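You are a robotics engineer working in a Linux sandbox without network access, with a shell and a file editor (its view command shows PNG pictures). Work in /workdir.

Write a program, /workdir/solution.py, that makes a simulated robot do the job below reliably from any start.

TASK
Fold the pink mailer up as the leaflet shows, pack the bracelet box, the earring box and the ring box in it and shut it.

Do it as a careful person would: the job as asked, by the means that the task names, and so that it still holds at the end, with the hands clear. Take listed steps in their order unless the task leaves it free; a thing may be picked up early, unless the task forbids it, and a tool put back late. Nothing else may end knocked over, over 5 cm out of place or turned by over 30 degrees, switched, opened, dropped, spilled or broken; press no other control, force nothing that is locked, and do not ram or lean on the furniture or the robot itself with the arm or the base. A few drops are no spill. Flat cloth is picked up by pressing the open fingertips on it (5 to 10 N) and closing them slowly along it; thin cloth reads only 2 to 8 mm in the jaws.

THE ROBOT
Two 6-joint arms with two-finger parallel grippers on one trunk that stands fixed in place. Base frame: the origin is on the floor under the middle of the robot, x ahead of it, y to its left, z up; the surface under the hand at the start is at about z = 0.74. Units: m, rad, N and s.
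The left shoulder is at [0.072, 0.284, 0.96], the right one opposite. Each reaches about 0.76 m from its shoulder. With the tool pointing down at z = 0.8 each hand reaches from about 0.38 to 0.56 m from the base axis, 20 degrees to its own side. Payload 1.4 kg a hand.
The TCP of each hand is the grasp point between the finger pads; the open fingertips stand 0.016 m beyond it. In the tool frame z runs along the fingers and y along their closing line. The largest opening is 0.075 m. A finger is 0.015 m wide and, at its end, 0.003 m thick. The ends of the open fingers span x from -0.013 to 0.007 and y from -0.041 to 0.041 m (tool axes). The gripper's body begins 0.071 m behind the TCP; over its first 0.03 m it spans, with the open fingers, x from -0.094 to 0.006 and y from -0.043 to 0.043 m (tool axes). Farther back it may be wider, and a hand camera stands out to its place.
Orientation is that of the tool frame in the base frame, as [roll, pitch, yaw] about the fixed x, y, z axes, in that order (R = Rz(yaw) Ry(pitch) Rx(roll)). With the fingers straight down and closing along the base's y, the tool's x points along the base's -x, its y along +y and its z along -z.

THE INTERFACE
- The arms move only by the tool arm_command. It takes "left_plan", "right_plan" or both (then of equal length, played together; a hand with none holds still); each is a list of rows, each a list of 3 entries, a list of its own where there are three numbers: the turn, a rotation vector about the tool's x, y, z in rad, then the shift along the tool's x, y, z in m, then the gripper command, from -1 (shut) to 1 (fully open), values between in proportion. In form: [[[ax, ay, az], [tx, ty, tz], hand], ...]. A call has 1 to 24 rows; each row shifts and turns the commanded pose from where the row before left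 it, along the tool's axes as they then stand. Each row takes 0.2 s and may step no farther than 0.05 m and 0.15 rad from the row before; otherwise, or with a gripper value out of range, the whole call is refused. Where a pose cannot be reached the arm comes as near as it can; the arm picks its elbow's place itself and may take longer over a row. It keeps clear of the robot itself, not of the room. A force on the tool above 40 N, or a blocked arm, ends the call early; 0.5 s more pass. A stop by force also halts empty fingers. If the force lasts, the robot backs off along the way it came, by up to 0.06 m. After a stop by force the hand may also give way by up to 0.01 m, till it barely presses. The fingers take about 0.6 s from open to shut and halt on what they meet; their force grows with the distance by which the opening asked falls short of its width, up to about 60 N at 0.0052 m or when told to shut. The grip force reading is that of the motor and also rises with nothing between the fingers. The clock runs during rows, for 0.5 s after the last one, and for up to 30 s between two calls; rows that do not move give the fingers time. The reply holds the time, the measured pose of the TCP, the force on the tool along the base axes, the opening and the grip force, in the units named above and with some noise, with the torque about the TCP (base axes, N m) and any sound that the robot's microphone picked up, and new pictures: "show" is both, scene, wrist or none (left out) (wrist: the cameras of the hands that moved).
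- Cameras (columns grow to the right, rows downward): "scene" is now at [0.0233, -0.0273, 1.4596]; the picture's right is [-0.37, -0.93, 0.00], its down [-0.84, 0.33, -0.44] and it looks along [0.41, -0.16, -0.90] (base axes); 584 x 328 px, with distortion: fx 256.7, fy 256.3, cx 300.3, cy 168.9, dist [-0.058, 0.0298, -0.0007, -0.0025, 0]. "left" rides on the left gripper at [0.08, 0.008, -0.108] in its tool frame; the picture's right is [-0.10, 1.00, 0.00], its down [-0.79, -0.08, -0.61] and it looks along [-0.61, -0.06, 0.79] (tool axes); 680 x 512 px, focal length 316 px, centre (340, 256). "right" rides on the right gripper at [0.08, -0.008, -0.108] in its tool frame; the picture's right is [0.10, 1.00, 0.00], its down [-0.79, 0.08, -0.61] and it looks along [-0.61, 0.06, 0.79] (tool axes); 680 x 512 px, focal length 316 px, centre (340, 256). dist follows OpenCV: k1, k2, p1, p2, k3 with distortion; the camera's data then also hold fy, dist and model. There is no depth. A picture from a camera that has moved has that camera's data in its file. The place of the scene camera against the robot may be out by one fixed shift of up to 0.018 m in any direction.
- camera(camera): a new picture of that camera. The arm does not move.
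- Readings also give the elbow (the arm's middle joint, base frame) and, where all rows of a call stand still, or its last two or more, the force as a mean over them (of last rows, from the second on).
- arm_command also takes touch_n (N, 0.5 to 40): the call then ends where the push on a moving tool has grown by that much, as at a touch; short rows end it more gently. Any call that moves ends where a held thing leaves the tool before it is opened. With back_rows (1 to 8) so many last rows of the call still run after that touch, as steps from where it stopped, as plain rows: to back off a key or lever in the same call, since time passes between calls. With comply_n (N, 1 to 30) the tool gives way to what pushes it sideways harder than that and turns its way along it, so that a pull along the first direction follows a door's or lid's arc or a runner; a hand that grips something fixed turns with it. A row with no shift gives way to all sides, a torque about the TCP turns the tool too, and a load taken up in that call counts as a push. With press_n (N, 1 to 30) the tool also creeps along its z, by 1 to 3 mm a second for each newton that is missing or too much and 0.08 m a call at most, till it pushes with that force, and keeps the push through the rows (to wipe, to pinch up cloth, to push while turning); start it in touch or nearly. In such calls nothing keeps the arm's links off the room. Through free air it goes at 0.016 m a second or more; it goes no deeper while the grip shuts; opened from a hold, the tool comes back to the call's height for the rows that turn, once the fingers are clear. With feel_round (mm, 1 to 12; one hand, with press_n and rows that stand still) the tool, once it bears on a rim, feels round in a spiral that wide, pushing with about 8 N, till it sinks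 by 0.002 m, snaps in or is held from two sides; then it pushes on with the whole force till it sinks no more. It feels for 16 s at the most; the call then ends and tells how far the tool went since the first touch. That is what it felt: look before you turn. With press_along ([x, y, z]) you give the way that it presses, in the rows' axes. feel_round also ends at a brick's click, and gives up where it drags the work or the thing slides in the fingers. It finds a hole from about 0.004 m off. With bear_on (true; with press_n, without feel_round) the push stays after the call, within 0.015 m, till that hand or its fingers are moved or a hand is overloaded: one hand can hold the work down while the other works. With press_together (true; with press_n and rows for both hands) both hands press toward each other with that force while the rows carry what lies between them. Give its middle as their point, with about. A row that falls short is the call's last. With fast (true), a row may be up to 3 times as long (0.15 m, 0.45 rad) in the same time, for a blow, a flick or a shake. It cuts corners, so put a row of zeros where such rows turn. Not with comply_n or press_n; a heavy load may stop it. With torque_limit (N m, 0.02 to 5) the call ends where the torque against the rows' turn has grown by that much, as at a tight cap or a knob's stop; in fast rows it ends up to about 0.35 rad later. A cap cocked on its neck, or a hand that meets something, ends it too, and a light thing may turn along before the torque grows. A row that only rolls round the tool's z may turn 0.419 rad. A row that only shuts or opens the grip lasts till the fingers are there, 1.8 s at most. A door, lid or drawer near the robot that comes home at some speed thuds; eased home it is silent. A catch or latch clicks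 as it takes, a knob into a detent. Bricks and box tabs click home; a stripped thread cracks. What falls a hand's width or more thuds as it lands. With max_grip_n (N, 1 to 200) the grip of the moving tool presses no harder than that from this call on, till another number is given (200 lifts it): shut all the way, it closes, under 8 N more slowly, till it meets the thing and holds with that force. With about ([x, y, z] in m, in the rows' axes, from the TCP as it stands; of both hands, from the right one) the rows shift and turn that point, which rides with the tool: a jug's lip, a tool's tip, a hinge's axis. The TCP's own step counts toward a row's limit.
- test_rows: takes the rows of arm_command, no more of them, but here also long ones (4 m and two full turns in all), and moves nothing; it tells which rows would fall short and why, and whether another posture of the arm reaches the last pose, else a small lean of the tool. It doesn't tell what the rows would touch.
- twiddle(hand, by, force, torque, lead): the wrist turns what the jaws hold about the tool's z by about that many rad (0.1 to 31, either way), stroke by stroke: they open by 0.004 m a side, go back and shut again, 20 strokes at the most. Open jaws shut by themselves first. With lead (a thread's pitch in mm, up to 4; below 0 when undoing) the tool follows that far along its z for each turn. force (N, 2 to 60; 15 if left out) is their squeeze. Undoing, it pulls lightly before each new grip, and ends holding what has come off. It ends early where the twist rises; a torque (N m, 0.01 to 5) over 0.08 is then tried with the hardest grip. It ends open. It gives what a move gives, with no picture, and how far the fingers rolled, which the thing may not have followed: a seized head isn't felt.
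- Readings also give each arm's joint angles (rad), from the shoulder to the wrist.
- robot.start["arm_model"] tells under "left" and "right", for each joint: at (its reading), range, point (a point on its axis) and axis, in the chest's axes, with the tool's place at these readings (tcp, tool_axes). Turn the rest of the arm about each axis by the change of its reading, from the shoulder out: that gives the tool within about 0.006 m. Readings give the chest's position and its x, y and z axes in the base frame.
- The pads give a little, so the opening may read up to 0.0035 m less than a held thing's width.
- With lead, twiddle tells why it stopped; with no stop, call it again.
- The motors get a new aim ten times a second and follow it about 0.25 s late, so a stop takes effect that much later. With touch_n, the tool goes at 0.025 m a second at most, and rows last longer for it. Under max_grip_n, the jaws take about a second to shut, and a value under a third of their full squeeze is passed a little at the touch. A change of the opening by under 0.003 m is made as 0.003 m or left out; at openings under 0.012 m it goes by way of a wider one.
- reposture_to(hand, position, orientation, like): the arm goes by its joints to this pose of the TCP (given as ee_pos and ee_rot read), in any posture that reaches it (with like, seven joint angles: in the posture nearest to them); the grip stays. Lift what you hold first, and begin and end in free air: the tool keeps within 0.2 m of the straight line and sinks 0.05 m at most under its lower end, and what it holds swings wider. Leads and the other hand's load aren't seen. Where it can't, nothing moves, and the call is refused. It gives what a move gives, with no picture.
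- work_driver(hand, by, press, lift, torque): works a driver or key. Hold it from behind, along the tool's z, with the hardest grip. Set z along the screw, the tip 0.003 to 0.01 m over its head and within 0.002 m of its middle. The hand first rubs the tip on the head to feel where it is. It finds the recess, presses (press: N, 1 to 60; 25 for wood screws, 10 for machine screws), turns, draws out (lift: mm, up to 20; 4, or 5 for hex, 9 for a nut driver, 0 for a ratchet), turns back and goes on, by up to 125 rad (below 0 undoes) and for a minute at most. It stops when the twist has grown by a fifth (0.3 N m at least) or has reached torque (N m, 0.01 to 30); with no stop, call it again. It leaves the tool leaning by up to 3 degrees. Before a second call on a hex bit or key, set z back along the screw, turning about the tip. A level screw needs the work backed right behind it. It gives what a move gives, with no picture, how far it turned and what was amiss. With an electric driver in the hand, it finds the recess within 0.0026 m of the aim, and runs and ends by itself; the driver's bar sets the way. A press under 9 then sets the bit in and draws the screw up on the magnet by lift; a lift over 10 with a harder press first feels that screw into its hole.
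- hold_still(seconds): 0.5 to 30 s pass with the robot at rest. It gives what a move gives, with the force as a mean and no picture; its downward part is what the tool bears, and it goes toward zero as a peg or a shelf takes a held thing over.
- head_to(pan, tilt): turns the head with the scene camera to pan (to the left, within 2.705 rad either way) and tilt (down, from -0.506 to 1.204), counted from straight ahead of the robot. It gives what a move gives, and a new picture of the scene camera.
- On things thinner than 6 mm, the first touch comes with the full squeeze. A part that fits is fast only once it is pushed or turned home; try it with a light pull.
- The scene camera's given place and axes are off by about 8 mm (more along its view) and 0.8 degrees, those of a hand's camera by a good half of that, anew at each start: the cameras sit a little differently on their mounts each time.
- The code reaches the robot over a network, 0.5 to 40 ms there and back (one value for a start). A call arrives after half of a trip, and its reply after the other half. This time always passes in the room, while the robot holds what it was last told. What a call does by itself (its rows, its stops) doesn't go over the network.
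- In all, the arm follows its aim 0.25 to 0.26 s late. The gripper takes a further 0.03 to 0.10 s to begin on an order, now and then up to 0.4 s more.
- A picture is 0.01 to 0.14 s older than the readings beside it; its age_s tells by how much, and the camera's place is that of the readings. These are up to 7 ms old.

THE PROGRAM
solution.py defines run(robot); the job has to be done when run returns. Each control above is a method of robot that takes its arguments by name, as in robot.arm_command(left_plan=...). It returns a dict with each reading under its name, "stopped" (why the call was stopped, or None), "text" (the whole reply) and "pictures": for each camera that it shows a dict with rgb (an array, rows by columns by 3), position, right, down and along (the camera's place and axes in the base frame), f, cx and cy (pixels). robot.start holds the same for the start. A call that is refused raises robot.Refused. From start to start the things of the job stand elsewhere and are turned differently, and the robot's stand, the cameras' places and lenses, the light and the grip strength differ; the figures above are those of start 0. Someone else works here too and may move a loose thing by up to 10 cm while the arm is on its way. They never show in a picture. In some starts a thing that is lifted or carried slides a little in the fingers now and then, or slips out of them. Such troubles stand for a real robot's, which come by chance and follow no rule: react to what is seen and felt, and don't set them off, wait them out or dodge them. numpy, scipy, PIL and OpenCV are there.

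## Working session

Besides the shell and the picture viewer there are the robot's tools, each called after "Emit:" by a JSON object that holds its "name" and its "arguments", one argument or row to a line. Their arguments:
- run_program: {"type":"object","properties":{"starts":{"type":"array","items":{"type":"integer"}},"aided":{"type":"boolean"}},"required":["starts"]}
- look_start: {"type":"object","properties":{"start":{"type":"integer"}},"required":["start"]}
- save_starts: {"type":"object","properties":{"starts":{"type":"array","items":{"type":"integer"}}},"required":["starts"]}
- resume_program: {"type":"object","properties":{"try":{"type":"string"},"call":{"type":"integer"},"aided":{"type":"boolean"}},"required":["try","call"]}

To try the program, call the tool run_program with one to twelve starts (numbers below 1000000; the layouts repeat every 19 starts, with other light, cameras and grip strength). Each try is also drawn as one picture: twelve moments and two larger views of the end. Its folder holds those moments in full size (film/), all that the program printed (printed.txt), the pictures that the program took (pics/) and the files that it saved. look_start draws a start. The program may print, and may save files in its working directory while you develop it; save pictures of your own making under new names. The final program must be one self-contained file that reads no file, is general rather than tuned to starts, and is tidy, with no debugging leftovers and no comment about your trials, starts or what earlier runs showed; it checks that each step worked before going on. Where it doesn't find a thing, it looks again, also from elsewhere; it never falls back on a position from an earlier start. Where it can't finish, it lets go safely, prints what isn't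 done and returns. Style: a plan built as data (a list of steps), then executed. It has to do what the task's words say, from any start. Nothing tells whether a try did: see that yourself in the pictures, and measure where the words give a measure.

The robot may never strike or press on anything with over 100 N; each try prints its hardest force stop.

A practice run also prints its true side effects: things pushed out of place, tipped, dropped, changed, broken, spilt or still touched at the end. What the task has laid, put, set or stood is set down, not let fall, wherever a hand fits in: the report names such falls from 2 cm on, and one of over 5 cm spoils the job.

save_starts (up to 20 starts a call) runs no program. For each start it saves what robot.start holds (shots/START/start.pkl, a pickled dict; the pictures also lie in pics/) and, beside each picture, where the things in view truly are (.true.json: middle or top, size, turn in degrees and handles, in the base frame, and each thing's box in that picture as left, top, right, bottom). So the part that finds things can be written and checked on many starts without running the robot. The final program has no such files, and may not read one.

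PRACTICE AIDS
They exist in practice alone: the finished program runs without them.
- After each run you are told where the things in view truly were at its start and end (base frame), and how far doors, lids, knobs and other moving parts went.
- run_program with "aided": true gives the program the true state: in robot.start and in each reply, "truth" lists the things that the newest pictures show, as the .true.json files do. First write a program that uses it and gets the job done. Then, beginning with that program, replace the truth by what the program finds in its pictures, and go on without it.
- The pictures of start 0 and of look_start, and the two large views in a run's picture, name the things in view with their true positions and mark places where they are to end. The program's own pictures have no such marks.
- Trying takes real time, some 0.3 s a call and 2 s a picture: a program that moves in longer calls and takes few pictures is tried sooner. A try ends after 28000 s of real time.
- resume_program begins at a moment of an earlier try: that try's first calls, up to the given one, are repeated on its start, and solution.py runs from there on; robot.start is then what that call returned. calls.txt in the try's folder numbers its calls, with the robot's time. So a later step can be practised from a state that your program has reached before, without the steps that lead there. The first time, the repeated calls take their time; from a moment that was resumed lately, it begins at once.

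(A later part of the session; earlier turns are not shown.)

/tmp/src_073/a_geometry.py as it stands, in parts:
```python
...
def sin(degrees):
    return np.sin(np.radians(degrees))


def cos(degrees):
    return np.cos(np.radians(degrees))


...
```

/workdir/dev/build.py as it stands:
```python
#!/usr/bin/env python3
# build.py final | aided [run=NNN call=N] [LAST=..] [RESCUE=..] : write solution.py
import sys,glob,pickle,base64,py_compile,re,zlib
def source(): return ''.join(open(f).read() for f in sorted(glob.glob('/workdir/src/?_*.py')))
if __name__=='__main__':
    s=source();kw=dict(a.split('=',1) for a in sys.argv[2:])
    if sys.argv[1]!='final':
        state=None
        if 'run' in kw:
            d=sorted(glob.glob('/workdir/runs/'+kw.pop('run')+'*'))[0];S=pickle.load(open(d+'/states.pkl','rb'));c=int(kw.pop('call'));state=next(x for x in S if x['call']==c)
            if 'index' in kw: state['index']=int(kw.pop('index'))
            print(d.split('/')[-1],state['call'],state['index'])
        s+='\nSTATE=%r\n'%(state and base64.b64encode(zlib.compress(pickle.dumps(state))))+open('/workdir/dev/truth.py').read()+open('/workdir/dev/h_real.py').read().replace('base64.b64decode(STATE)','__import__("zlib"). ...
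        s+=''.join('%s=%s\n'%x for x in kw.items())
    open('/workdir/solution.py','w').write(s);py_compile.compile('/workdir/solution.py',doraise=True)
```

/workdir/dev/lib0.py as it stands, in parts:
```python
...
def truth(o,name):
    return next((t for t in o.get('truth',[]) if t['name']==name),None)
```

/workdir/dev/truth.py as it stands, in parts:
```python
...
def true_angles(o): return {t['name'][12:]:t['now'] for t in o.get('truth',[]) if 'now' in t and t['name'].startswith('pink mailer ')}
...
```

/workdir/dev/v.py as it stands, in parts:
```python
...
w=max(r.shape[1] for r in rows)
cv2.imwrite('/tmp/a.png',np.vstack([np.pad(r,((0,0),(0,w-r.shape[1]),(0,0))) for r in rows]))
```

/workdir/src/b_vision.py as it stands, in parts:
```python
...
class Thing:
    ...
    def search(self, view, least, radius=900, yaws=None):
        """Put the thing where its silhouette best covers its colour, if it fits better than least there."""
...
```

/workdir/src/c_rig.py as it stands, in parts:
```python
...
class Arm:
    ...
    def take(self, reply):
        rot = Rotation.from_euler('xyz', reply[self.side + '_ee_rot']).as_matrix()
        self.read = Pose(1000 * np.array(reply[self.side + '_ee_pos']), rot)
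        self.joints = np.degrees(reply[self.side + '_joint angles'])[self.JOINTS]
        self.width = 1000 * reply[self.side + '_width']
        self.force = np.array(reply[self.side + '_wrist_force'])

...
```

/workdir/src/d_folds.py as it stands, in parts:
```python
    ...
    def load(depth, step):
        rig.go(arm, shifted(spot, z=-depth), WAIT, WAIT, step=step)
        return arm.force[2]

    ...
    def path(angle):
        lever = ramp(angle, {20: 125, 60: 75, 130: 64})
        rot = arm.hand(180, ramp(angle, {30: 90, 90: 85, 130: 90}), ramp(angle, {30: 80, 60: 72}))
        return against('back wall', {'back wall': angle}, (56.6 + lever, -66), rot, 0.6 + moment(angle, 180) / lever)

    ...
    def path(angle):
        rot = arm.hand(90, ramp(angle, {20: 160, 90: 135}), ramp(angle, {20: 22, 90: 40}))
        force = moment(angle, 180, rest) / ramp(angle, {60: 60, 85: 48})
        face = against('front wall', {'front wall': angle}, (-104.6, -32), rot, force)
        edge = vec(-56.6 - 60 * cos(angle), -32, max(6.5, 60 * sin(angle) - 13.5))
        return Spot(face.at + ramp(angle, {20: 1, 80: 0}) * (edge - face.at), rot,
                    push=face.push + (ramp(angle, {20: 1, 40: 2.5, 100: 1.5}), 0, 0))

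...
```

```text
start 34: the program ran to its end; ended at 1001 s after 371 calls; force stops 1, the hardest at 43 N; side effects: none; picture: runs/073_start34/film.png
truly, at the start (base frame, m): pink mailer middle [0.319, 0.062, 0.741], turned -74.0 degrees; bracelet box middle [0.452, -0.194, 0.749], turned 165.0 degrees; pink mailer inside top [0.323, 0.063, 0.743], turned -74.0 degrees; earring box middle [0.325, -0.237, 0.749], turned -100.0 degrees; ring box middle [0.396, 0.394, 0.75], turned -91.0 degrees; pink mailer right wall top middle [0.362, -0.09, 0.741], turned to 0.0 degrees (shut 90.0, open 0.0); pink mailer right outer wall middle [0.353, -0.058, 0.741], turned to -0.0 degrees (shut 90.0, open 0.0); pink mailer right inner wall middle [0.371, -0.122, 0.741], turned to 0.0 degrees (shut 90.0, open 0.0); pink mailer right front ear middle [0.268, -0.072, 0.741], turned to -0.0 degrees (shut 90.0, open 0.0); pink mailer right back ear middle [0.433, -0.026, 0.741], turned to 0.0 degrees (shut 90.0, open 0.0); pink mailer front wall middle [0.236, 0.039, 0.741], turned to 0.0 degrees (shut 90.0, open 0.0); pink mailer left outer wall middle [0.286, 0.181, 0.741], turned to -0.0 degrees (shut 90.0, open 0.0); pink mailer back wall middle [0.403, 0.085, 0.741], turned to -0.0 degrees (shut 90.0, open 0.0); pink mailer left wall top middle [0.277, 0.214, 0.741], turned to 0.0 degrees (shut 90.0, open 0.0); pink mailer left front ear middle [0.206, 0.149, 0.741], turned to -0.0 degrees (shut 90.0, open 0.0); pink mailer left back ear middle [0.371, 0.196, 0.741], turned to 0.0 degrees (shut 90.0, open 0.0)
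truly, at the end (base frame, m): pink mailer middle [0.406, 0.004, 0.741], turned -90.0 degrees; bracelet box middle [0.467, -0.412, 0.749], turned 179.0 degrees; pink mailer inside top [0.41, 0.004, 0.743], turned -90.0 degrees; earring box middle [0.269, -0.335, 0.749], turned -45.0 degrees; ring box middle [0.396, 0.394, 0.75], turned -91.0 degrees; pink mailer left inner wall middle [0.406, 0.143, 0.798], turned to 41.4 degrees (shut 90.0, open 0.0); pink mailer right lid wing middle [0.471, -0.099, 0.858], turned to 17.8 degrees (shut 90.0, open 0.0); pink mailer left lid wing middle [0.477, 0.109, 0.856], turned to -1.2 degrees (shut 90.0, open 0.0); pink mailer left wall top middle [0.406, 0.155, 0.767], turned to 52.7 degrees (shut 90.0, open 0.0); pink mailer right wall top middle [0.406, -0.086, 0.803], turned to 89.9 degrees (shut 90.0, open 0.0); pink mailer left outer wall middle [0.406, 0.126, 0.753], turned to 21.6 degrees (shut 90.0, open 0.0); pink mailer right outer wall middle [0.406, -0.089, 0.772], turned to 89.5 degrees (shut 90.0, open 0.0); pink mailer left front ear middle [0.374, 0.096, 0.771], turned to 85.5 degrees (shut 90.0, open 0.0); pink mailer right inner wall middle [0.406, -0.082, 0.773], turned to 89.4 degrees (shut 90.0, open 0.0); pink mailer left back ear middle [0.437, 0.097, 0.771], turned to 84.3 degrees (shut 90.0, open 0.0); pink mailer right back ear middle [0.438, -0.086, 0.771], turned to 89.5 degrees (shut 90.0, open 0.0)
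truly, parts that move: pink mailer right wall top turns from 90 (shut) to 0 (open) degrees: 0 at the start, -0.9 to 91.9 on the way, 89.9 at the end; pink mailer right outer wall turns from 90 (shut) to 0 (open) degrees: -0 at the start, -0.2 to 92.4 on the way, 89.5 at the end; pink mailer right inner wall turns from 90 (shut) to 0 (open) degrees: 0 at the start, 0 to 123.1 on the way, 89.4 at the end; pink mailer right front ear turns from 90 (shut) to 0 (open) degrees: -0 at the start, -7 to 144.2 on the way, 89.5 at the end; pink mailer right back ear turns from 90 (shut) to 0 (open) degrees: 0 at the start, -1.5 to 142.7 on the way, 89.5 at the end; pink mailer front wall turns from 90 (shut) to 0 (open) degrees: 0 at the start, 0 to 138.3 on the way, 90.3 at the end; pink mailer left outer wall turns from 90 (shut) to 0 (open) degrees: -0 at the start, -0.2 to 90.4 on the way, 21.6 at the end; pink mailer back wall turns from 90 (shut) to 0 (open) degrees: -0 at the start, -0.2 to 135.1 on the way, 90.1 at the end
Trying to roll the left side wall over and latch it: stopped in row 5 (left hand): the force on the tool passed its limit at 43 N (the readings are from after the stop); the commanded pose is now the measured one
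Trying to roll the left side wall over and latch it: the left wall is not between the fingers
Trying to roll the left side wall over and latch it: the left wall is not between the fingers
Trying to roll the left side wall over and latch it: the left wall is not between the fingers
Trying to roll the left side wall over and latch it: the left wall is not between the fingers
Trying to roll the left side wall over and latch it: the left wall is not between the fingers
Trying to roll the left side wall over and latch it: the left wall is not between the fingers
Trying to roll the left side wall over and latch it: the left wall is not between the fingers
STOPPED could not roll the left side wall over and latch it

start 49: the program ran to its end; ended at 1199 s after 463 calls; force stops 2, the hardest at 40 N; side effects: none; picture: runs/073_start49/film.png
truly, at the start (base frame, m): pink mailer middle [0.45, 0.103, 0.741], turned -93.0 degrees; bracelet box middle [0.471, -0.278, 0.749], turned 41.0 degrees; pink mailer inside top [0.454, 0.103, 0.743], turned -93.0 degrees; earring box middle [0.374, -0.245, 0.749], turned -113.0 degrees; ring box middle [0.45, 0.364, 0.75], turned -84.0 degrees; pink mailer front wall middle [0.364, 0.107, 0.741], turned to 0.0 degrees (shut 90.0, open 0.0); pink mailer left front ear middle [0.37, 0.222, 0.741], turned to -0.0 degrees (shut 90.0, open 0.0); pink mailer right front ear middle [0.359, -0.008, 0.741], turned to -0.0 degrees (shut 90.0, open 0.0); pink mailer right inner wall middle [0.441, -0.088, 0.741], turned to 0.0 degrees (shut 90.0, open 0.0); pink mailer right wall top middle [0.443, -0.055, 0.741], turned to 0.0 degrees (shut 90.0, open 0.0); pink mailer left outer wall middle [0.456, 0.227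, 0.741], turned to -0.0 degrees (shut 90.0, open 0.0); pink mailer right outer wall middle [0.444, -0.021, 0.741], turned to -0.0 degrees (shut 90.0, open 0.0); pink mailer left wall top middle [0.458, 0.261, 0.741], turned to 0.0 degrees (shut 90.0, open 0.0); pink mailer left inner wall middle [0.46, 0.294, 0.741], turned to 0.0 degrees (shut 90.0, open 0.0); pink mailer back wall middle [0.537, 0.099, 0.741], turned to -0.0 degrees (shut 90.0, open 0.0); pink mailer left back ear middle [0.542, 0.214, 0.741], turned to 0.0 degrees (shut 90.0, open 0.0)
truly, at the end (base frame, m): pink mailer middle [0.391, -0.012, 0.741], turned -87.0 degrees; bracelet box middle [0.471, -0.407, 0.749], turned 1.0 degrees; pink mailer inside top [0.395, -0.012, 0.743], turned -87.0 degrees; earring box middle [0.299, -0.334, 0.749], turned -90.0 degrees; ring box middle [0.462, 0.396, 0.75], turned 0.0 degrees; pink mailer left inner wall middle [0.385, 0.116, 0.796], turned to 63.1 degrees (shut 90.0, open 0.0); pink mailer right lid wing middle [0.459, -0.112, 0.858], turned to 18.7 degrees (shut 90.0, open 0.0); pink mailer left lid wing middle [0.457, 0.096, 0.856], turned to -1.1 degrees (shut 90.0, open 0.0); pink mailer left wall top middle [0.384, 0.137, 0.772], turned to 47.6 degrees (shut 90.0, open 0.0); pink mailer right wall top middle [0.395, -0.102, 0.803], turned to 80.6 degrees (shut 90.0, open 0.0); pink mailer left outer wall middle [0.385, 0.109, 0.755], turned to 26.6 degrees (shut 90.0, open 0.0); pink mailer right outer wall middle [0.395, -0.105, 0.772], turned to 89.6 degrees (shut 90.0, open 0.0); pink mailer right inner wall middle [0.394, -0.098, 0.774], turned to 98.6 degrees (shut 90.0, open 0.0); pink mailer left front ear middle [0.355, 0.079, 0.771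], turned to 85.5 degrees (shut 90.0, open 0.0); pink mailer left back ear middle [0.418, 0.082, 0.771], turned to 84.6 degrees (shut 90.0, open 0.0); pink mailer right back ear middle [0.426, -0.1, 0.771], turned to 89.5 degrees (shut 90.0, open 0.0)
truly, parts that move: pink mailer front wall turns from 90 (shut) to 0 (open) degrees: 0 at the start, 0 to 139 on the way, 90.3 at the end; pink mailer left front ear turns from 90 (shut) to 0 (open) degrees: -0 at the start, -8.5 to 144.1 on the way, 85.5 at the end; pink mailer right front ear turns from 90 (shut) to 0 (open) degrees: -0 at the start, -8.5 to 143.4 on the way, 89.5 at the end; pink mailer right inner wall turns from 90 (shut) to 0 (open) degrees: 0 at the start, 0 to 117.7 on the way, 98.6 at the end; pink mailer right wall top turns from 90 (shut) to 0 (open) degrees: 0 at the start, -1.2 to 81.6 on the way, 80.6 at the end; pink mailer left outer wall turns from 90 (shut) to 0 (open) degrees: -0 at the start, -0.2 to 90.4 on the way, 26.6 at the end; pink mailer right outer wall turns from 90 (shut) to 0 (open) degrees: -0 at the start, -0.2 to 92.2 on the way, 89.6 at the end; pink mailer left wall top turns from 90 (shut) to 0 (open) degrees: 0 at the start, -0.7 to 91 on the way, 47.6 at the end
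Trying to lift an edge to pull by: a hand fell short of its way
Trying to lift an edge to pull by: a hand fell short of its way
Trying to roll the left side wall over and latch it: stopped in row 3 (left hand): the force on the tool passed its limit at 40 N (the readings are from after the stop); the commanded pose is now the measured one
Trying to roll the left side wall over and latch it: stopped in row 4 (left hand): the force on the tool passed its limit at 40 N (the readings are from after the stop); the commanded pose is now the measured one
Trying to roll the left side wall over and latch it: the left wall is not between the fingers
While letting go: a hand fell short of its way
Trying to roll the left side wall over and latch it: the left wall is not between the fingers
Trying to roll the left side wall over and latch it: the left wall is not between the fingers
Trying to roll the left side wall over and latch it: the left wall is not between the fingers
Trying to roll the left side wall over and latch it: the left wall is not between the fingers
STOPPED could not roll the left side wall over and latch it
```

```bash
cd /workdir; for s in 52 38 34 49; do f=runs/073_start$s/dev.txt; echo "=== $s"; n=$(grep -n "TROUBLE stopped" $f | head -1 | cut -d: -f1); sed -n "$((n-12)),$((n+9))p" $f | cut -c1-230; done
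```

```text
=== 52
    243 689s back_wall_upright  l(25,70,54) F(-1,2,14) w0.0 g40   :: 393,-9,0 Lbe=94 Rbe=90 Ri=72 Ro=90 Rt=12 Rw=7 b=91
    244 693s roll_over  r(20,-80,34) F(-2,2,4) w34.7 g2   :: 393,-9,0 Lbe=94 Rbe=90 Ri=133 Ro=90 Rt=10 Rw=5 b=92
    245 695s roll_over  r(27,-89,27) F(-4,-2,4) w8.1 g58   :: 394,-9,1 Lbe=95 Rbe=90 Ri=124 Ro=90 Rt=56 Rw=7 b=92
    246 696s back_wall_upright  l(39,73,138) F(0,0,-3) w0.0 g40   :: 396,-9,0 Rbe=90 Ri=123 Ro=90 Rt=56 Rw=8 b=91
    247 697s back_wall_upright repo l(39,73,138) F(0,0,-1) w0.0 g41   :: 396,-9,0 Rbe=90 Ri=123 Ro=90 Rt=56 Rw=9 b=91
    248 699s latch  r(31,-88,26) F(-3,-2,7) w11.2 g3   :: 400,-9,0 Rbe=90 Ri=121 Ro=90 Rt=55 Rw=16 b=85
    249 701s latch  r(26,-92,16) F(-2,-1,25) w11.2 g1   :: 398,-10,0 Rbe=90 Ri=116 Ro=90 Rt=61 Rw=16 b=82
    250 703s latch  r(24,-94,14) F(2,2,24) w9.2 g8   :: 399,-10,0 Rbe=90 Ri=115 Ro=90 Rt=65 Rw=16 b=82
    251 704s latch  r(23,-96,12) F(3,2,28) w8.3 g58   :: 399,-11,0 Rbe=90 Ri=114 Ro=90 Rt=66 Rw=16 b=82
    252 705s latch  r(22,-94,11) F(3,-1,25) w13.3 g0   :: 400,-11,-1 Rbe=90 Ri=108 Ro=90 Rt=68 Rw=16 b=82
    253 706s latch  r(21,-95,11) F(5,0,32) w13.2 g0   :: 399,-11,0 Rbe=90 Ri=106 Ro=90 Rt=69 Rw=16 b=82
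    254 707s latch  r(34,-89,23) F(0,0,10) w9.0 g15  stopped in row 2 (right hand): the force on the tool passed its limit at 40 N (the readings are from after the :: 405,-8,-1 Rbe=90 Ri=110 Ro=90 Rt=70 Rw=16 b=82
   TROUBLE stopped in row 2 (right hand): the force on the tool passed its limit at 40 N (the readings are from after the stop); the commanded pose is now the measured one
    255 709s let_go  l(39,117,197) F(2,-1,-2) w0.0 g40   :: 404,-9,-1 Rbe=90 Ri=111 Ro=90 Rt=69 Rw=16 b=82
    256 710s let_go repo l(39,118,197) F(5,0,-1) w0.0 g40   :: 404,-9,-1 Rbe=90 Ri=111 Ro=90 Rt=70 Rw=16 b=82
    257 712s let_go  r(-32,-95,62) F(4,4,-2) w22.6 g1   :: 348,-24,-8 Rbe=89 Ri=105 Ro=89 Rt=58 Rw=16 b=82
    258 713s let_go repo r(-33,-96,61) F(0,0,0) w22.6 g1   :: 348,-24,-8 Rbe=89 Ri=105 Ro=89 Rt=58 Rw=16 b=82
    259 715s let_go  r(-60,-94,94) F(5,3,-1) w36.7 g1  right hand out of reach, approached as far as the arm can: row 6 (row 6: the arm would meet the robot's body;  :: 322,-32,-10 Rbe=89 Ri=90 Ro=86 Rt=45 Rw=16 b=82
    260 719s survey  l(-10,214,150) F(-3,-1,-2) w0.0 g40 r(-14,-218,148) F(1,0,1) w0.0 g45 s+r+l  :: 346,-75,0 Ri=70 Ro=52 Rt=39 Rw=16 b=75
    261 720s survey repo r(-14,-218,148) F(0,1,1) w0.0 g44   :: 346,-75,0 Ri=70 Ro=52 Rt=39 Rw=16 b=75
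   survey 6s #261 M 346,-75,0 err [ 0.9 -0.5 -0.2] b=75 Li=19 lid=-14 Rbe=83 Rfe=85 Ri=70-10 Rw=16 Ro=52 Rt=39+9 | Lbe=86 Lfe=86 f=81 
 720s #261 [10] slide the mailer into place (try 0)
=== 38
    211 605s roll_over  r(20,-79,34) F(-3,0,2) w34.4 g1   :: 421,-11,7 Lbe=92 Rbe=90 Ri=133 Ro=90 Rt=10 Rw=5 b=92
    212 608s roll_over  r(27,-87,27) F(-2,-1,4) w8.0 g60   :: 421,-11,7 Lbe=92 Rbe=90 Ri=123 Ro=90 Rt=56 Rw=7 b=92
    213 609s back_wall_upright  l(38,74,138) F(2,-1,-4) w0.0 g43   :: 422,-11,6 Rbe=90 Ri=123 Ro=90 Rt=57 Rw=9 b=91
    214 610s back_wall_upright repo l(38,74,138) F(0,-1,0) w0.0 g43   :: 421,-11,7 Rbe=90 Ri=123 Ro=90 Rt=57 Rw=9 b=91
    215 612s latch  r(27,-89,21) F(0,0,4) w12.0 g3   :: 422,-13,6 Rbe=90 Ri=121 Ro=90 Rt=54 Rw=15 b=82
    216 614s latch  r(21,-92,14) F(0,1,20) w11.6 g1   :: 421,-14,6 Rbe=90 Ri=112 Ro=90 Rt=65 Rw=15 b=82
    217 616s latch  r(20,-93,12) F(-1,-1,26) w8.9 g18   :: 420,-13,7 Rbe=90 Ri=113 Ro=90 Rt=67 Rw=15 b=82
    218 617s latch  r(18,-92,9) F(3,2,26) w8.4 g60   :: 420,-13,7 Rbe=90 Ri=111 Ro=90 Rt=69 Rw=15 b=82
    219 618s latch  r(17,-92,8) F(6,3,26) w13.1 g0   :: 420,-14,7 Rbe=90 Ri=109 Ro=90 Rt=69 Rw=15 b=82
    220 619s latch  r(17,-92,8) F(6,2,28) w13.1 g0   :: 421,-14,6 Rbe=90 Ri=109 Ro=90 Rt=70 Rw=15 b=82
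    221 620s latch  r(17,-92,8) F(0,0,30) w9.9 g8   :: 420,-14,7 Rbe=90 Ri=109 Ro=90 Rt=70 Rw=15 b=82
    222 621s latch  r(31,-88,22) F(-2,-2,11) w8.6 g39  stopped in row 1 (right hand): the force on the tool passed its limit at 40 N (the readings are from after the :: 426,-10,6 Rbe=90 Ri=112 Ro=90 Rt=68 Rw=15 b=83
   TROUBLE stopped in row 1 (right hand): the force on the tool passed its limit at 40 N (the readings are from after the stop); the commanded pose is now the measured one
    223 623s let_go  l(39,120,197) F(-4,0,-2) w0.0 g43   :: 426,-10,6 Rbe=90 Ri=112 Ro=90 Rt=68 Rw=15 b=82
    224 624s let_go repo l(39,119,198) F(-1,0,0) w0.0 g42   :: 426,-10,6 Rbe=90 Ri=112 Ro=90 Rt=68 Rw=15 b=82
    225 626s let_go  r(-36,-92,60) F(1,0,-3) w22.6 g1   :: 371,-29,-1 Rbe=89 Ri=104 Ro=89 Rt=59 Rw=15 b=82
    226 627s let_go repo r(-36,-92,60) F(0,1,0) w22.6 g2   :: 371,-29,-1 Rbe=89 Ri=104 Ro=89 Rt=59 Rw=15 b=82
    227 629s let_go  r(-88,-91,114) F(3,3,-1) w36.7 g0   :: 364,-14,-2 Ri=71 Ro=52 Rt=39 Rw=15 b=76
    228 630s let_go repo r(-88,-92,114) F(-1,-1,0) w36.7 g0   :: 364,-14,-2 Ri=71 Ro=52 Rt=39 Rw=15 b=76
    229 634s survey  l(-12,215,150) F(1,1,-2) w0.0 g43 r(-13,-215,150) F(-6,1,-1) w0.0 g46 s+r+l  :: 364,-14,-2 Ri=71 Ro=52 Rt=39 Rw=15
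   survey 6s #229 M 364,-14,-2 err [ 0.4 -1.3  0.2] Lbe=84 Lfe=85 Li=18 Rbe=84 Ri=71-6 Rw=15 Ro=52 Rt=39+10 | Rfe=86 b=75 f=81 lid=-14 
 634s #229 [10] slide the mailer into place (try 0)
=== 34
    244 659s survey  l(-10,215,149) F(0,-1,-2) w0.0 g35 r(-10,-216,150) F(-6,1,-1) w0.0 g38 s+r+l  :: 411,-16,7 Rbe=90 Ri=88 Ro=90 Rt=92 Rw=18
   survey 7s #244 M 411,-16,7 err [-1.7  0.2 -0.2] Lfe=85+5 Li=17 Rbe=90 Rfe=90 Ri=88+12 Rw=18 Ro=90 Rt=92-12 | Lbe=85 b=85 f=83 lid=-15 OFF
 659s #244 [11] roll the left side wall over and latch it (try 0)
    245 670s pinned  r(-11,-38,4) F(5,2,8) w0.0 g39   :: 411,-16,7 Lfe=85 Ri=88 Rt=92 f=88
    246 672s pinned  r(-11,-38,4) F(3,-1,12) w0.0 g39   :: 411,-16,7 Lfe=85 Ri=88 Rt=92 f=88
    247 675s roll_side  l(-7,203,3) F(0,2,-2) w0.0 g36   :: 411,-16,7 Lfe=85 Ri=88 Rt=92 f=88
    248 681s roll_side  l(-2,110,85) F(-4,2,1) w63.6 g0   :: 411,-16,7 Li=32 Lo=82 Lt=8 Ri=88 Rt=92 f=88
    249 683s roll_side  l(6,82,64) F(0,1,4) w66.5 g0   :: 411,-16,7 Lbe=90 Li=44 Lo=90 Lt=38 Ri=88 Rt=92 f=88
    250 687s roll_over  l(20,82,33) F(-2,2,2) w34.6 g1   :: 412,-16,7 Li=49 Lo=89 Lt=98 Ri=88 Rt=92 f=88
    251 689s roll_over  l(26,83,28) F(-10,6,14) w20.2 g50   :: 413,-16,6 Lbe=90 Li=67 Lo=89 Lt=95 Ri=88 Rt=92 f=88
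    252 690s latch  l(28,83,28) F(-14,8,23) w20.0 g50   :: 415,-17,5 Lbe=90 Li=71 Lo=90 Lt=91 Ri=88 Rt=92 f=88
    253 691s latch  l(33,81,30) F(-4,2,9) w17.2 g16  stopped in row 5 (left hand): the force on the tool passed its limit at 43 N (the readings are from after the  :: 420,-19,5 Li=85 Lo=89 Lt=82 Ri=88 Rt=92 f=88
   TROUBLE stopped in row 5 (left hand): the force on the tool passed its limit at 43 N (the readings are from after the stop); the commanded pose is now the measured one
    254 694s let_go  l(-28,89,73) F(3,-2,-3) w31.0 g0   :: 404,-16,17 Li=49 Lo=61 Lt=63 Ri=88 Rt=92 f=88
    255 695s let_go repo l(-28,89,73) F(0,-1,0) w31.0 g0   :: 404,-16,17 Li=50 Lo=61 Lt=63 Ri=88 Rt=92 f=88
    256 697s let_go  r(-15,-68,72) F(3,2,-2) w0.0 g39   :: 404,-16,17 Li=50 Lo=61 Lt=63 Ri=88 Rt=92 f=88
    257 698s let_go repo r(-15,-69,72) F(1,1,0) w0.0 g38   :: 404,-16,17 Li=50 Lo=61 Lt=63 Ri=88 Rt=92 f=88
    258 700s let_go  l(-80,90,125) F(1,-1,-2) w45.0 g0   :: 404,-16,17 Lfe=86 Li=42 Lt=52 Ri=88 Rt=92 f=88
    259 701s let_go repo l(-80,90,125) F(0,-1,-1) w45.0 g0   :: 404,-16,17 Lfe=86 Li=42 Lt=52 Ri=88 Rt=92 f=88
    260 703s let_go  r(-18,-98,142) F(-2,1,-3) w0.0 g38   :: 404,-16,17 Lfe=86 Li=42 Lo=50 Lt=52 Ri=88 Rt=92
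    261 703s let_go repo r(-17,-98,142) F(1,0,-1) w0.0 g39   :: 404,-16,17 Lfe=86 Li=42 Lo=50 Lt=52 Ri=88 Rt=92
    262 707s survey  l(-11,216,149) F(-6,0,-1) w0.0 g31 r(-10,-215,151) F(0,0,1) w0.0 g38 s+r+l  :: 404,-16,17 Lfe=86 Li=42 Lo=50 Lt=52 Ri=88 Rt=92
=== 49
    360 928s latch  l(25,88,22) F(1,0,-5) w12.7 g0   :: 383,-12,5 Li=109 Lo=90 Lt=69
    361 931s latch  l(24,104,122) F(2,-2,-3) w74.9 g0   :: 383,-12,5 Li=109 Lo=90 Lt=69
    362 932s pinned  r(-7,-52,98) F(0,0,-2) w0.0 g40   :: 383,-12,5 Li=64 Lt=47
    363 933s pinned repo r(-7,-52,97) F(0,0,0) w0.0 g40   :: 383,-12,5 Li=64 Lt=47
    364 937s survey  l(-9,216,149) F(-4,-1,0) w0.0 g40 r(-9,-215,150) F(-3,1,-1) w0.0 g40 s+r+l  :: 383,-12,5 Li=64 Lo=52 Lt=47
   survey 6s #364 M 383,-12,5 err [ 0.6  0.4 -0.2] Lfe=86-3 Li=64-13 Lo=52 Lt=47+13 Rbe=90 Rfe=90 Ri=98 Rw=19 Ro=90 Rt=81 | Lbe=82 b=86 f=83 lid=-14 OFF
 937s #364 [11] roll the left side wall over and latch it (try 1)
    365 947s pinned  r(-11,-39,5) F(-2,-2,7) w0.0 g41   :: 383,-12,5 Lt=47 f=88
    366 950s pinned  r(-11,-39,4) F(0,-1,12) w0.0 g40   :: 383,-12,5 Lt=47 f=88
    367 952s roll_side  l(9,116,73) F(-1,2,3) w23.9 g0   :: 383,-12,5 Li=64 Lt=47 f=88
    368 953s roll_side  l(7,110,59) F(-8,9,14) w29.4 g1   :: 383,-12,5 Li=29 Lo=44 Lt=89 f=88
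    369 954s roll_over  l(10,109,59) F(-2,4,13) w32.2 g0  stopped in row 3 (left hand): the force on the tool passed its limit at 40 N (the readings are from after the  :: 385,-13,5 Li=35 Lo=44 Lt=84 f=88
   TROUBLE stopped in row 3 (left hand): the force on the tool passed its limit at 40 N (the readings are from after the stop); the commanded pose is now the measured one
    370 957s let_go  l(-30,124,121) F(4,-1,-1) w46.3 g0   :: 385,-13,4 Li=60 Lo=42 Lt=48 f=88
    371 958s let_go repo l(-30,124,120) F(1,-1,-2) w46.3 g0   :: 385,-13,4 Li=60 Lo=42 Lt=48 f=88
    372 960s let_go  r(-12,-71,73) F(-3,-1,-2) w0.0 g40   :: 385,-13,4 Li=60 Lt=48 f=88
    373 961s let_go repo r(-12,-71,73) F(1,1,1) w0.0 g40   :: 385,-13,4 Li=60 Lt=48 f=88
    374 963s let_go  r(-13,-102,142) F(2,2,-2) w0.0 g40   :: 385,-13,4 Li=60 Lo=42 Lt=48
    375 964s let_go repo r(-13,-102,142) F(1,0,1) w0.0 g40   :: 385,-13,4 Li=60 Lo=42 Lt=48
    376 967s survey  l(-9,215,150) F(-5,-1,0) w0.0 g39 r(-9,-215,150) F(2,1,1) w0.0 g40 s+r+l  :: 385,-13,4 Li=60 Lo=42 Lt=48
   survey 6s #376 M 385,-13,4 err [1.2 0.1 0. ] Lfe=85+3 Li=60+4 Lo=42 Lt=48+11 Rbe=90 Rfe=90 Ri=98 Rw=19 Ro=90 Rt=81 | Lbe=84 b=86 f=82 lid=-13 OFF
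 967s #376 [11] roll the left side wall over and latch it (try 2)
```

```bash
cd /workdir; f=runs/073_start49/dev.txt; n=$(grep -n "roll the left" $f | head -1 | cut -d: -f1); sed -n "$((n-1)),$((n+30))p" $f | cut -c1-170; cat /tmp/lat.py; for s in 52 38 34 49; do grep -A12 "roll the right" runs/073_start$s/dev.txt | head -9 | cut -c1-150; done
```

```text
   survey 6s #330 M 380,-12,6 err [ 0.2  0.1 -0.2] Lbe=84 Li=17 Rbe=90 Rfe=90 Ri=98 Rw=18 Ro=90 Rt=82 | Lfe=87 b=86 f=87 lid=-16 
 871s #330 [11] roll the left side wall over and latch it (try 0)
    331 881s pinned  r(-10,-38,5) F(3,-1,7) w0.0 g40   :: 380,-12,6 
    332 883s pinned  r(-10,-38,4) F(0,-1,12) w0.0 g40   :: 380,-12,6 
    333 887s roll_side  l(-7,203,5) F(3,2,-5) w0.0 g37   :: 380,-12,6 
    334 892s roll_side  l(-3,112,86) F(-4,2,2) w65.8 g0   :: 380,-12,6 Li=33 Lo=81 Lt=8
    335 894s roll_side  l(5,82,64) F(0,1,6) w66.3 g0   :: 380,-12,6 Lbe=90 Li=47 Lo=90 Lt=36
    336 899s roll_over  l(18,81,32) F(-2,1,4) w35.1 g1   :: 380,-12,6 Li=55 Lo=88 Lt=91
    337 901s roll_over  l(27,88,28) F(-5,4,11) w8.6 g52   :: 383,-13,5 Li=111 Lo=90 Lt=69
    338 902s latch  l(28,87,24) F(-4,3,10) w12.0 g6   :: 383,-13,5 Lbe=90 Li=107 Lo=90 Lt=69
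    339 904s latch  l(22,90,14) F(1,-3,26) w11.2 g2   :: 383,-12,5 Li=107 Lo=90 Lt=70
    340 905s latch  l(21,91,12) F(0,1,25) w10.7 g22   :: 383,-12,5 Li=107 Lo=90 Lt=70
    341 906s latch  l(20,93,10) F(5,-6,25) w8.8 g39   :: 383,-12,5 Li=108 Lo=90 Lt=72
    342 907s latch  l(19,91,9) F(2,0,29) w12.5 g0   :: 383,-12,5 Li=109 Lo=90 Lt=70
    343 908s latch  l(19,91,9) F(0,1,28) w12.5 g0   :: 383,-12,5 Li=109 Lo=90 Lt=70
    344 910s latch  l(19,92,9) F(2,-1,30) w10.1 g22   :: 383,-12,5 Li=109 Lo=90 Lt=70
    345 911s latch  l(19,92,9) F(1,2,29) w9.6 g39   :: 383,-12,5 Li=109 Lo=90 Lt=70
    346 912s latch  l(19,92,9) F(1,-1,30) w12.5 g0   :: 383,-12,5 Li=109 Lo=90 Lt=70
    347 913s latch  l(19,92,9) F(-1,2,30) w12.5 g0   :: 383,-12,5 Li=109 Lo=90 Lt=70
    348 914s latch  l(19,92,9) F(-1,4,28) w11.2 g9   :: 383,-12,5 Lbe=90 Li=110 Lo=90 Lt=69
    349 915s latch  l(19,93,9) F(3,-2,26) w8.6 g52   :: 383,-12,5 Li=108 Lo=90 Lt=72
    350 916s latch  l(19,92,9) F(1,-1,33) w12.5 g0   :: 383,-12,5 Li=109 Lo=90 Lt=70
    351 918s latch  l(19,92,9) F(-1,2,28) w12.5 g0   :: 383,-12,5 Li=109 Lo=90 Lt=70
    352 919s latch  l(18,92,9) F(0,4,31) w10.1 g22   :: 383,-12,5 Lbe=90 Li=110 Lo=90 Lt=69
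    353 920s latch  l(19,92,10) F(-2,3,28) w9.9 g30   :: 383,-12,5 Lbe=90 Li=110 Lo=90 Lt=69
    354 921s latch  l(19,92,10) F(0,2,30) w12.7 g0   :: 383,-12,5 Li=109 Lo=90 Lt=70
    355 922s latch  l(19,92,10) F(-1,2,30) w12.7 g0   :: 383,-12,5 Li=109 Lo=90 Lt=70
    356 923s latch  l(19,92,10) F(-2,3,29) w9.9 g23   :: 383,-12,5 Lbe=90 Li=110 Lo=90 Lt=69
    357 925s latch  l(19,93,9) F(2,-1,26) w8.6 g47   :: 383,-12,5 Li=108 Lo=90 Lt=72
    358 926s latch  l(19,92,9) F(-1,1,32) w12.5 g0   :: 383,-12,5 Li=109 Lo=90 Lt=70
    359 927s latch  l(19,92,9) F(-1,2,28) w12.5 g0   :: 383,-12,5 Li=109 Lo=90 Lt=70
    360 928s latch  l(25,88,22) F(1,0,-5) w12.7 g0   :: 383,-12,5 Li=109 Lo=90 Lt=69
import sys,glob,pickle
sys.path.insert(0,'/workdir/dev')
import build
exec(build.source()+open('/workdir/dev/truth.py').read())
run,a,b,side=sys.argv[1],int(sys.argv[2]),int(sys.argv[3]),sys.argv[4]
d='/workdir/runs/'+run
L=pickle.load(open(d+'/log.pkl','rb'));S=pickle.load(open(d+'/states.pkl','rb'))
def alive(v):
    if type(v) is tuple: return Pose(v[1],v[2]) if v[0]=='Pose' else tuple(map(alive,v[1:]))
    return v
st=[s for s in S if s['call']<=a][-1];arm=Arm.__new__(Arm);arm.__dict__.update({k:alive(v) for k,v in st['arms'][side=='right'].items()})
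F=alive(st['rig']['frame'])
for l in L:
    if a<=l['n']<=b:
        arm.take(l);M=F@true_mailer(l);P=M.inverse()@arm.pose;A=true_angles(l)
        print(l['n'],l['by'],'palm',np.round(P@PALM,1),'tip',np.round(P@TIP,1),'att',I(attitude(P.rot)),'F',I(arm.force),'T',np.round(l[side+'_torque'],2),'w%.1f g%.0f'%(arm.width,l[side+'_grip_force']),*['%.1f'%A.get(side+n,np.nan) for n in(' outer wall',' wall top',' inner wall')],'b%.0f'%A.get('back wall',0))
 656s #232 [10] roll the right side wall over and latch it (try 0)
    233 662s pinned  l(-10,39,3) F(-5,3,11) w0.0 g41   :: 392,-9,0 
    234 664s pinned  l(-10,39,3) F(-2,2,12) w0.0 g41   :: 392,-9,0 
    235 668s roll_side  r(-7,-204,4) F(4,-2,-4) w0.0 g41   :: 392,-9,0 
    236 673s roll_side  r(-4,-111,86) F(0,-1,-2) w63.9 g1   :: 392,-9,0 Ri=46 Ro=72 Rt=11
    237 676s roll_side  r(4,-80,64) F(-2,-1,4) w67.0 g1   :: 392,-9,0 Rbe=92 Rfe=91 Ri=70 Ro=90 Rt=13
    238 677s pinned  l(-7,53,96) F(1,-1,-2) w0.0 g41   :: 392,-9,0 Rbe=91 Ri=70 Ro=90 Rt=13
    239 678s pinned repo l(-8,53,95) F(2,-1,1) w0.0 g40   :: 392,-9,0 Rbe=91 Ri=70 Ro=90 Rt=13
    240 684s back_wall_upright  l(55,74,134) F(7,-1,-1) w0.0 g40   :: 393,-9,0 Rbe=91 Ri=71 Ro=90 Rt=12
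 569s #199 [10] roll the right side wall over and latch it (try 0)
    200 575s pinned  l(-10,41,4) F(-1,2,8) w0.0 g44   :: 421,-11,7 
    201 578s pinned  l(-10,42,3) F(1,0,13) w0.0 g43   :: 421,-11,7 
    202 581s roll_side  r(-8,-200,4) F(-3,1,0) w0.0 g43   :: 421,-11,7 
    203 586s roll_side  r(-3,-107,85) F(3,-1,1) w65.2 g0   :: 421,-11,7 Ri=47 Ro=74 Rt=10
    204 588s roll_side  r(5,-80,64) F(4,1,1) w66.7 g1   :: 421,-11,7 Rbe=93 Rfe=95 Ri=70 Ro=91 Rt=14
    205 590s pinned  l(-8,53,95) F(-1,0,-3) w0.0 g43   :: 421,-11,7 Rbe=93 Rfe=95 Ri=70 Ro=91 Rt=14
    206 591s pinned repo l(-8,53,95) F(2,-1,0) w0.0 g43   :: 421,-11,7 Rbe=93 Rfe=95 Ri=70 Ro=91 Rt=14
    207 596s back_wall_upright  l(54,74,134) F(4,-1,-2) w0.0 g44   :: 421,-11,7 Rbe=92 Rfe=94 Ri=71 Ro=91 Rt=13
 598s #216 [10] roll the right side wall over and latch it (try 0)
    217 604s pinned  l(-11,40,5) F(0,0,8) w0.0 g36   :: 407,-12,6 
    218 606s pinned  l(-11,40,4) F(-2,3,13) w0.0 g36   :: 407,-13,6 
    219 610s roll_side  r(-8,-204,4) F(5,-3,-4) w0.0 g36   :: 407,-13,6 
    220 615s roll_side  r(-3,-109,86) F(4,-1,-1) w63.8 g1   :: 407,-13,6 Ri=36 Ro=80 Rt=9
    221 617s roll_side  r(3,-82,64) F(1,0,1) w65.9 g0   :: 407,-13,6 Rbe=98 Rfe=106 Ri=54 Ro=92 Rt=27
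    222 619s pinned  l(-7,52,99) F(3,-3,-2) w0.0 g35   :: 408,-11,6 Rbe=96 Rfe=102 Ri=54 Ro=92 Rt=26
    223 620s pinned repo l(-7,52,99) F(2,-1,0) w0.0 g36   :: 408,-11,6 Rbe=96 Rfe=102 Ri=54 Ro=92 Rt=26
    224 625s back_wall_upright  l(54,75,134) F(-2,0,-1) w0.0 g36   :: 409,-11,6 Rbe=96 Rfe=100 Ri=54 Ro=92 Rt=26
 806s #300 [10] roll the right side wall over and latch it (try 0)
    301 812s pinned  l(-11,39,4) F(1,2,10) w0.0 g37   :: 388,13,2 
    302 815s pinned  l(-11,39,4) F(2,0,13) w0.0 g37   :: 388,13,2 
    303 818s roll_side  r(-8,-204,4) F(5,-3,-5) w0.0 g37   :: 388,13,2 
    304 824s roll_side  r(-2,-110,85) F(-4,-2,0) w63.4 g0   :: 388,13,2 Ri=27 Ro=84 Rt=7
    305 826s roll_side  r(6,-81,64) F(1,0,3) w66.6 g0   :: 388,13,2 Rbe=99 Rfe=105 Ri=40 Ro=92 Rt=40
    306 827s pinned  l(-7,52,98) F(0,-1,-4) w0.0 g36   :: 389,13,2 Rbe=99 Rfe=104 Ri=39 Ro=92 Rt=41
    307 828s pinned repo l(-7,52,97) F(0,0,0) w0.0 g37   :: 389,13,2 Rbe=99 Rfe=104 Ri=39 Ro=92 Rt=41
    308 833s back_wall_upright  l(55,74,135) F(6,0,-1) w0.0 g37   :: 389,14,2 Rbe=98 Rfe=100 Ri=39 Ro=92 Rt=42
```

```bash
cd /workdir; for f in runs/07[23]_*/dev.txt; do echo "$(basename $(dirname $f)) $(python3 - $f <<'E'
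import sys,re
out=[];cur=None
L=open(sys.argv[1]).read().split('\n')
seen=set()
for i,l in enumerate(L):
    m=re.search(r'roll the (\w+) side',l)
    if m and m[1] not in seen:
        seen.add(m[1]);S=m[1][0].upper()
        seq=[]
        for x in L[i+1:]:
            if 'survey' in x or 'TROUBLE' in x: break
            seq.append(x)
        ro=[x for x in seq if 'roll_over' in x];rs=[x for x in seq if 'roll_side' in x];la=[x for x in seq if ' latch ' in x]
        g=lambda x,k:(re.search(S+k+r'=(-?\d+)',x) or [0,'?'])[1]
        F=[int(re.search(r'F\(-?\d+,-?\d+,(-?\d+)',x)[1]) for x in la]
        c=next((j for j,x in enumerate(la) if 'click' in x),-1)
        out.append('%s t170=%s/%s t236=%s/%s sq=%s w%s click@%d F%s'%(S,g(rs[-1],'t'),g(rs[-1],'i'),g(ro[0],'t'),g(ro[0],'i'),g(ro[-1],'t'),re.search(r' w([\d.]+)',ro[-1])[1],c,','.join(map(str,F[:-2]))))
print(' || '.join(out))
E
)"; done
```

```text
072_start19 R t170=31/49 t236=34/114 sq=56 w8.0 click@9 F5,26,25,25,24,32,29,29,24,29 || L t170=42/38 t236=98/44 sq=68 w8.4 click@1 F-1,15
072_start21 R t170=31/49 t236=32/116 sq=56 w8.2 click@9 F4,24,25,24,26,30,32,27,25,32 || L t170=44/38 t236=98/48 sq=68 w8.3 click@4 F12,19,24,24,27
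072_start22 R t170=13/71 t236=10/132 sq=55 w8.2 click@9 F9,22,24,25,31,27,31,27,28,26 || L t170=44/37 t236=98/47 sq=70 w8.3 click@16 F2,25,28,28,31,27,31,24,31,32,28,27,33,25,28,28,25
072_start24 
072_start26 R t170=36/46 t236=41/109 sq=56 w8.2 click@9 F6,23,6,23,27,29,29,29,31,25 || L t170=33/50 t236=90/58 sq=70 w8.5 click@8 F3,27,26,31,26,27,24,30,27
072_start27 R t170=34/48 t236=37/112 sq=56 w8.0 click@10 F5,25,8,23,29,26,33,28,28,29,26 || L t170=35/47 t236=91/55 sq=72 w8.4 click@1 F3,24
072_start29 
072_start30 R t170=34/46 t236=39/112 sq=56 w8.1 click@10 F5,25,25,25,29,28,6,24,30,27,32 || L t170=32/49 t236=88/59 sq=72 w8.5 click@1 F2,21
072_start31 
072_start33 
072_start36 R t170=15/70 t236=12/132 sq=56 w7.9 click@9 F4,26,26,24,26,29,9,27,32,35 || L t170=20/66 t236=16/132 sq=56 w8.1 click@10 F4,7,26,16,31,25,27,27,31,28,27
072_start37 R t170=14/71 t236=11/134 sq=56 w8.1 click@6 F4,22,6,22,23,29,29 || L t170=36/43 t236=96/50 sq=70 w8.5 click@-1 F3,23
073_start28 R t170=14/71 t236=11/134 sq=56 w8.1 click@7 F4,24,8,24,30,26,26,28 || L t170=23/61 t236=18/129 sq=56 w8.1 click@4 F9,26,9,26,24
073_start34 R t170=27/54 t236=25/121 sq=56 w8.2 click@9 F3,20,23,27,29,29,27,23,33,28 || L t170=38/44 t236=98/49 sq=95 w20.2 click@-1 F
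073_start35 
073_start38 R t170=14/70 t236=10/133 sq=56 w8.0 click@-1 F4,20,26,26,26,28
073_start40 R t170=28/52 t236=29/118 sq=56 w8.2 click@9 F5,25,25,27,28,28,28,31,24,31 || L t170=43/38 t236=98/45 sq=72 w8.5 click@20 F2,27,26,27,29,29,28,31,28,31,28,31,27,28,29,29,28,29,29,28,26
073_start41 R t170=12/72 t236=10/132 sq=56 w8.0 click@10 F3,19,7,21,24,31,31,29,29,25,32 || L t170=45/37 t236=98/46 sq=68 w8.3 click@4 F11,25,25,29,27
073_start43 R t170=13/73 t236=10/134 sq=56 w8.1 click@5 F5,25,25,30,24,30 || L t170=15/69 t236=10/136 sq=56 w8.1 click@9 F5,26,30,26,30,32,15,34,26,26
073_start48 R t170=26/57 t236=24/124 sq=56 w8.0 click@9 F7,25,25,25,24,27,35,30,25,30 || L t170=32/50 t236=78/69 sq=70 w8.5 click@12 F4,27,27,26,26,31,29,28,30,31,28,26,25
073_start49 R t170=40/40 t236=61/86 sq=63 w8.3 click@9 F4,26,26,29,26,30,10,32,26,28 || L t170=36/47 t236=91/55 sq=69 w8.6 click@-1 F10,26,25,25,29,28,30,29,30,30,28,26,33,28,31,28,30,30,29,26,32,28
073_start50 R t170=14/69 t236=10/134 sq=56 w8.2 click@10 F5,21,7,24,32,30,27,10,22,28,30 || L t170=36/47 t236=94/53 sq=70 w8.4 click@11 F8,8,5,5,21,25,24,31,30,31,26,24
073_start52 R t170=13/70 t236=10/133 sq=56 w8.1 click@-1 F7,25,24,28,25
073_start56 R t170=13/72 t236=10/133 sq=56 w8.0 click@5 F3,25,26,24,24,26 || L t170=33/48 t236=91/56 sq=69 w8.5 click@4 F11,25,26,27,25
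```

```bash
cd /workdir; cat > /tmp/tab.py <<'E'
import sys,glob,pickle
sys.path.insert(0,'/workdir/dev')
import build
exec(build.source()+open('/workdir/dev/truth.py').read())
import matplotlib;matplotlib.use('Agg');import matplotlib.pyplot as plt
P=[]
for d in sorted(glob.glob('/workdir/runs/07[0-9]_*/log.pkl')):
    L=pickle.load(open(d,'rb'));clicked=set()
    for l in L:
        if l['by'] not in('latch','roll_over'): continue
        A=true_angles(l)
        side='right' if 'right' not in clicked else 'left'
        if 'click' in l['text']: clicked.add(side)
        try: o,t,i=[A[side+n] for n in(' outer wall',' wall top',' inner wall')]
        except KeyError: continue
        if o+t+i<264: continue
        y=93.3+61*cos(o)+6.7*cos(o+t)+60.5*cos(o+t+i);z=1.5+61*sin(o)+6.7*sin(o+t)+60.5*sin(o+t+i)
        P.append((y,z,side in clicked,l[side+'_grip_force'],l[side+'_wrist_force'][2],side=='left',o,'start49' in d))
P=np.array(P,float)
f,a=plt.subplots(1,2,figsize=(14,6))
for k in(0,1):
    Q=P[P[:,5]==k];c=Q[:,2]>0
    s=a[k].scatter(Q[~c,0],Q[~c,1],c=Q[~c,3],s=np.clip(Q[~c,4],2,40),cmap='jet');a[k].scatter(Q[c,0],Q[c,1],marker='x',c='k');a[k].set_xlim(84,88.5);a[k].set_ylim(1.5,6.2);a[k].grid()
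    w=Q[:,7]>0;a[k].scatter(Q[w,0],Q[w,1],marker='s',facecolors='none',edgecolors='g')
plt.colorbar(s);plt.tight_layout();plt.savefig('/tmp/a.png',dpi=80)
E
python3 /tmp/tab.py
```

```text
Traceback (most recent call last):
  File "/tmp/tab.py", line 5, in <module>
    import matplotlib;matplotlib.use('Agg');import matplotlib.pyplot as plt
    ^^^^^^^^^^^^^^^^^
ModuleNotFoundError: No module named 'matplotlib'
```

```bash
cd /workdir; python3 - <<'E'
s=open('/tmp/tab.py').read().replace("import matplotlib;matplotlib.use('Agg');import matplotlib.pyplot as plt\n","")
s=s[:s.index('f,a=plt')]+'''
im=np.full((620,1300,3),255,np.uint8)
def px(y,z,k): return (int(40+650*k+(y-84.5)*150),int(600-(z-1.5)*125))
for k in(0,1):
    for y in np.arange(85,88.6,.5): cv2.line(im,px(y,1.5,k),px(y,6.2,k),(220,220,220));cv2.putText(im,'%.1f'%y,px(y,1.4,k),0,.4,(0,0,0))
    for z in np.arange(2,6.1,.5): cv2.line(im,px(84.5,z,k),px(88.5,z,k),(220,220,220));cv2.putText(im,'%.1f'%z,px(84.3,z,k),0,.4,(0,0,0))
for y,z,c,g,F,k,o,w in P:
    p=px(y,z,k)
    if c: cv2.drawMarker(im,p,(0,0,0),cv2.MARKER_TILTED_CROSS,7)
    else: cv2.circle(im,p,2 if F<15 else 4,(255,0,0) if g<5 else (0,170,0) if g<35 else (0,0,255),1 if F<15 else -1)
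    if w: cv2.circle(im,p,7,(200,0,200),1)
cv2.imwrite('/tmp/a.png',im)
'''
open('/tmp/tab.py','w').write(s)
E
python3 /tmp/tab.py
```

```text
(no output)
```

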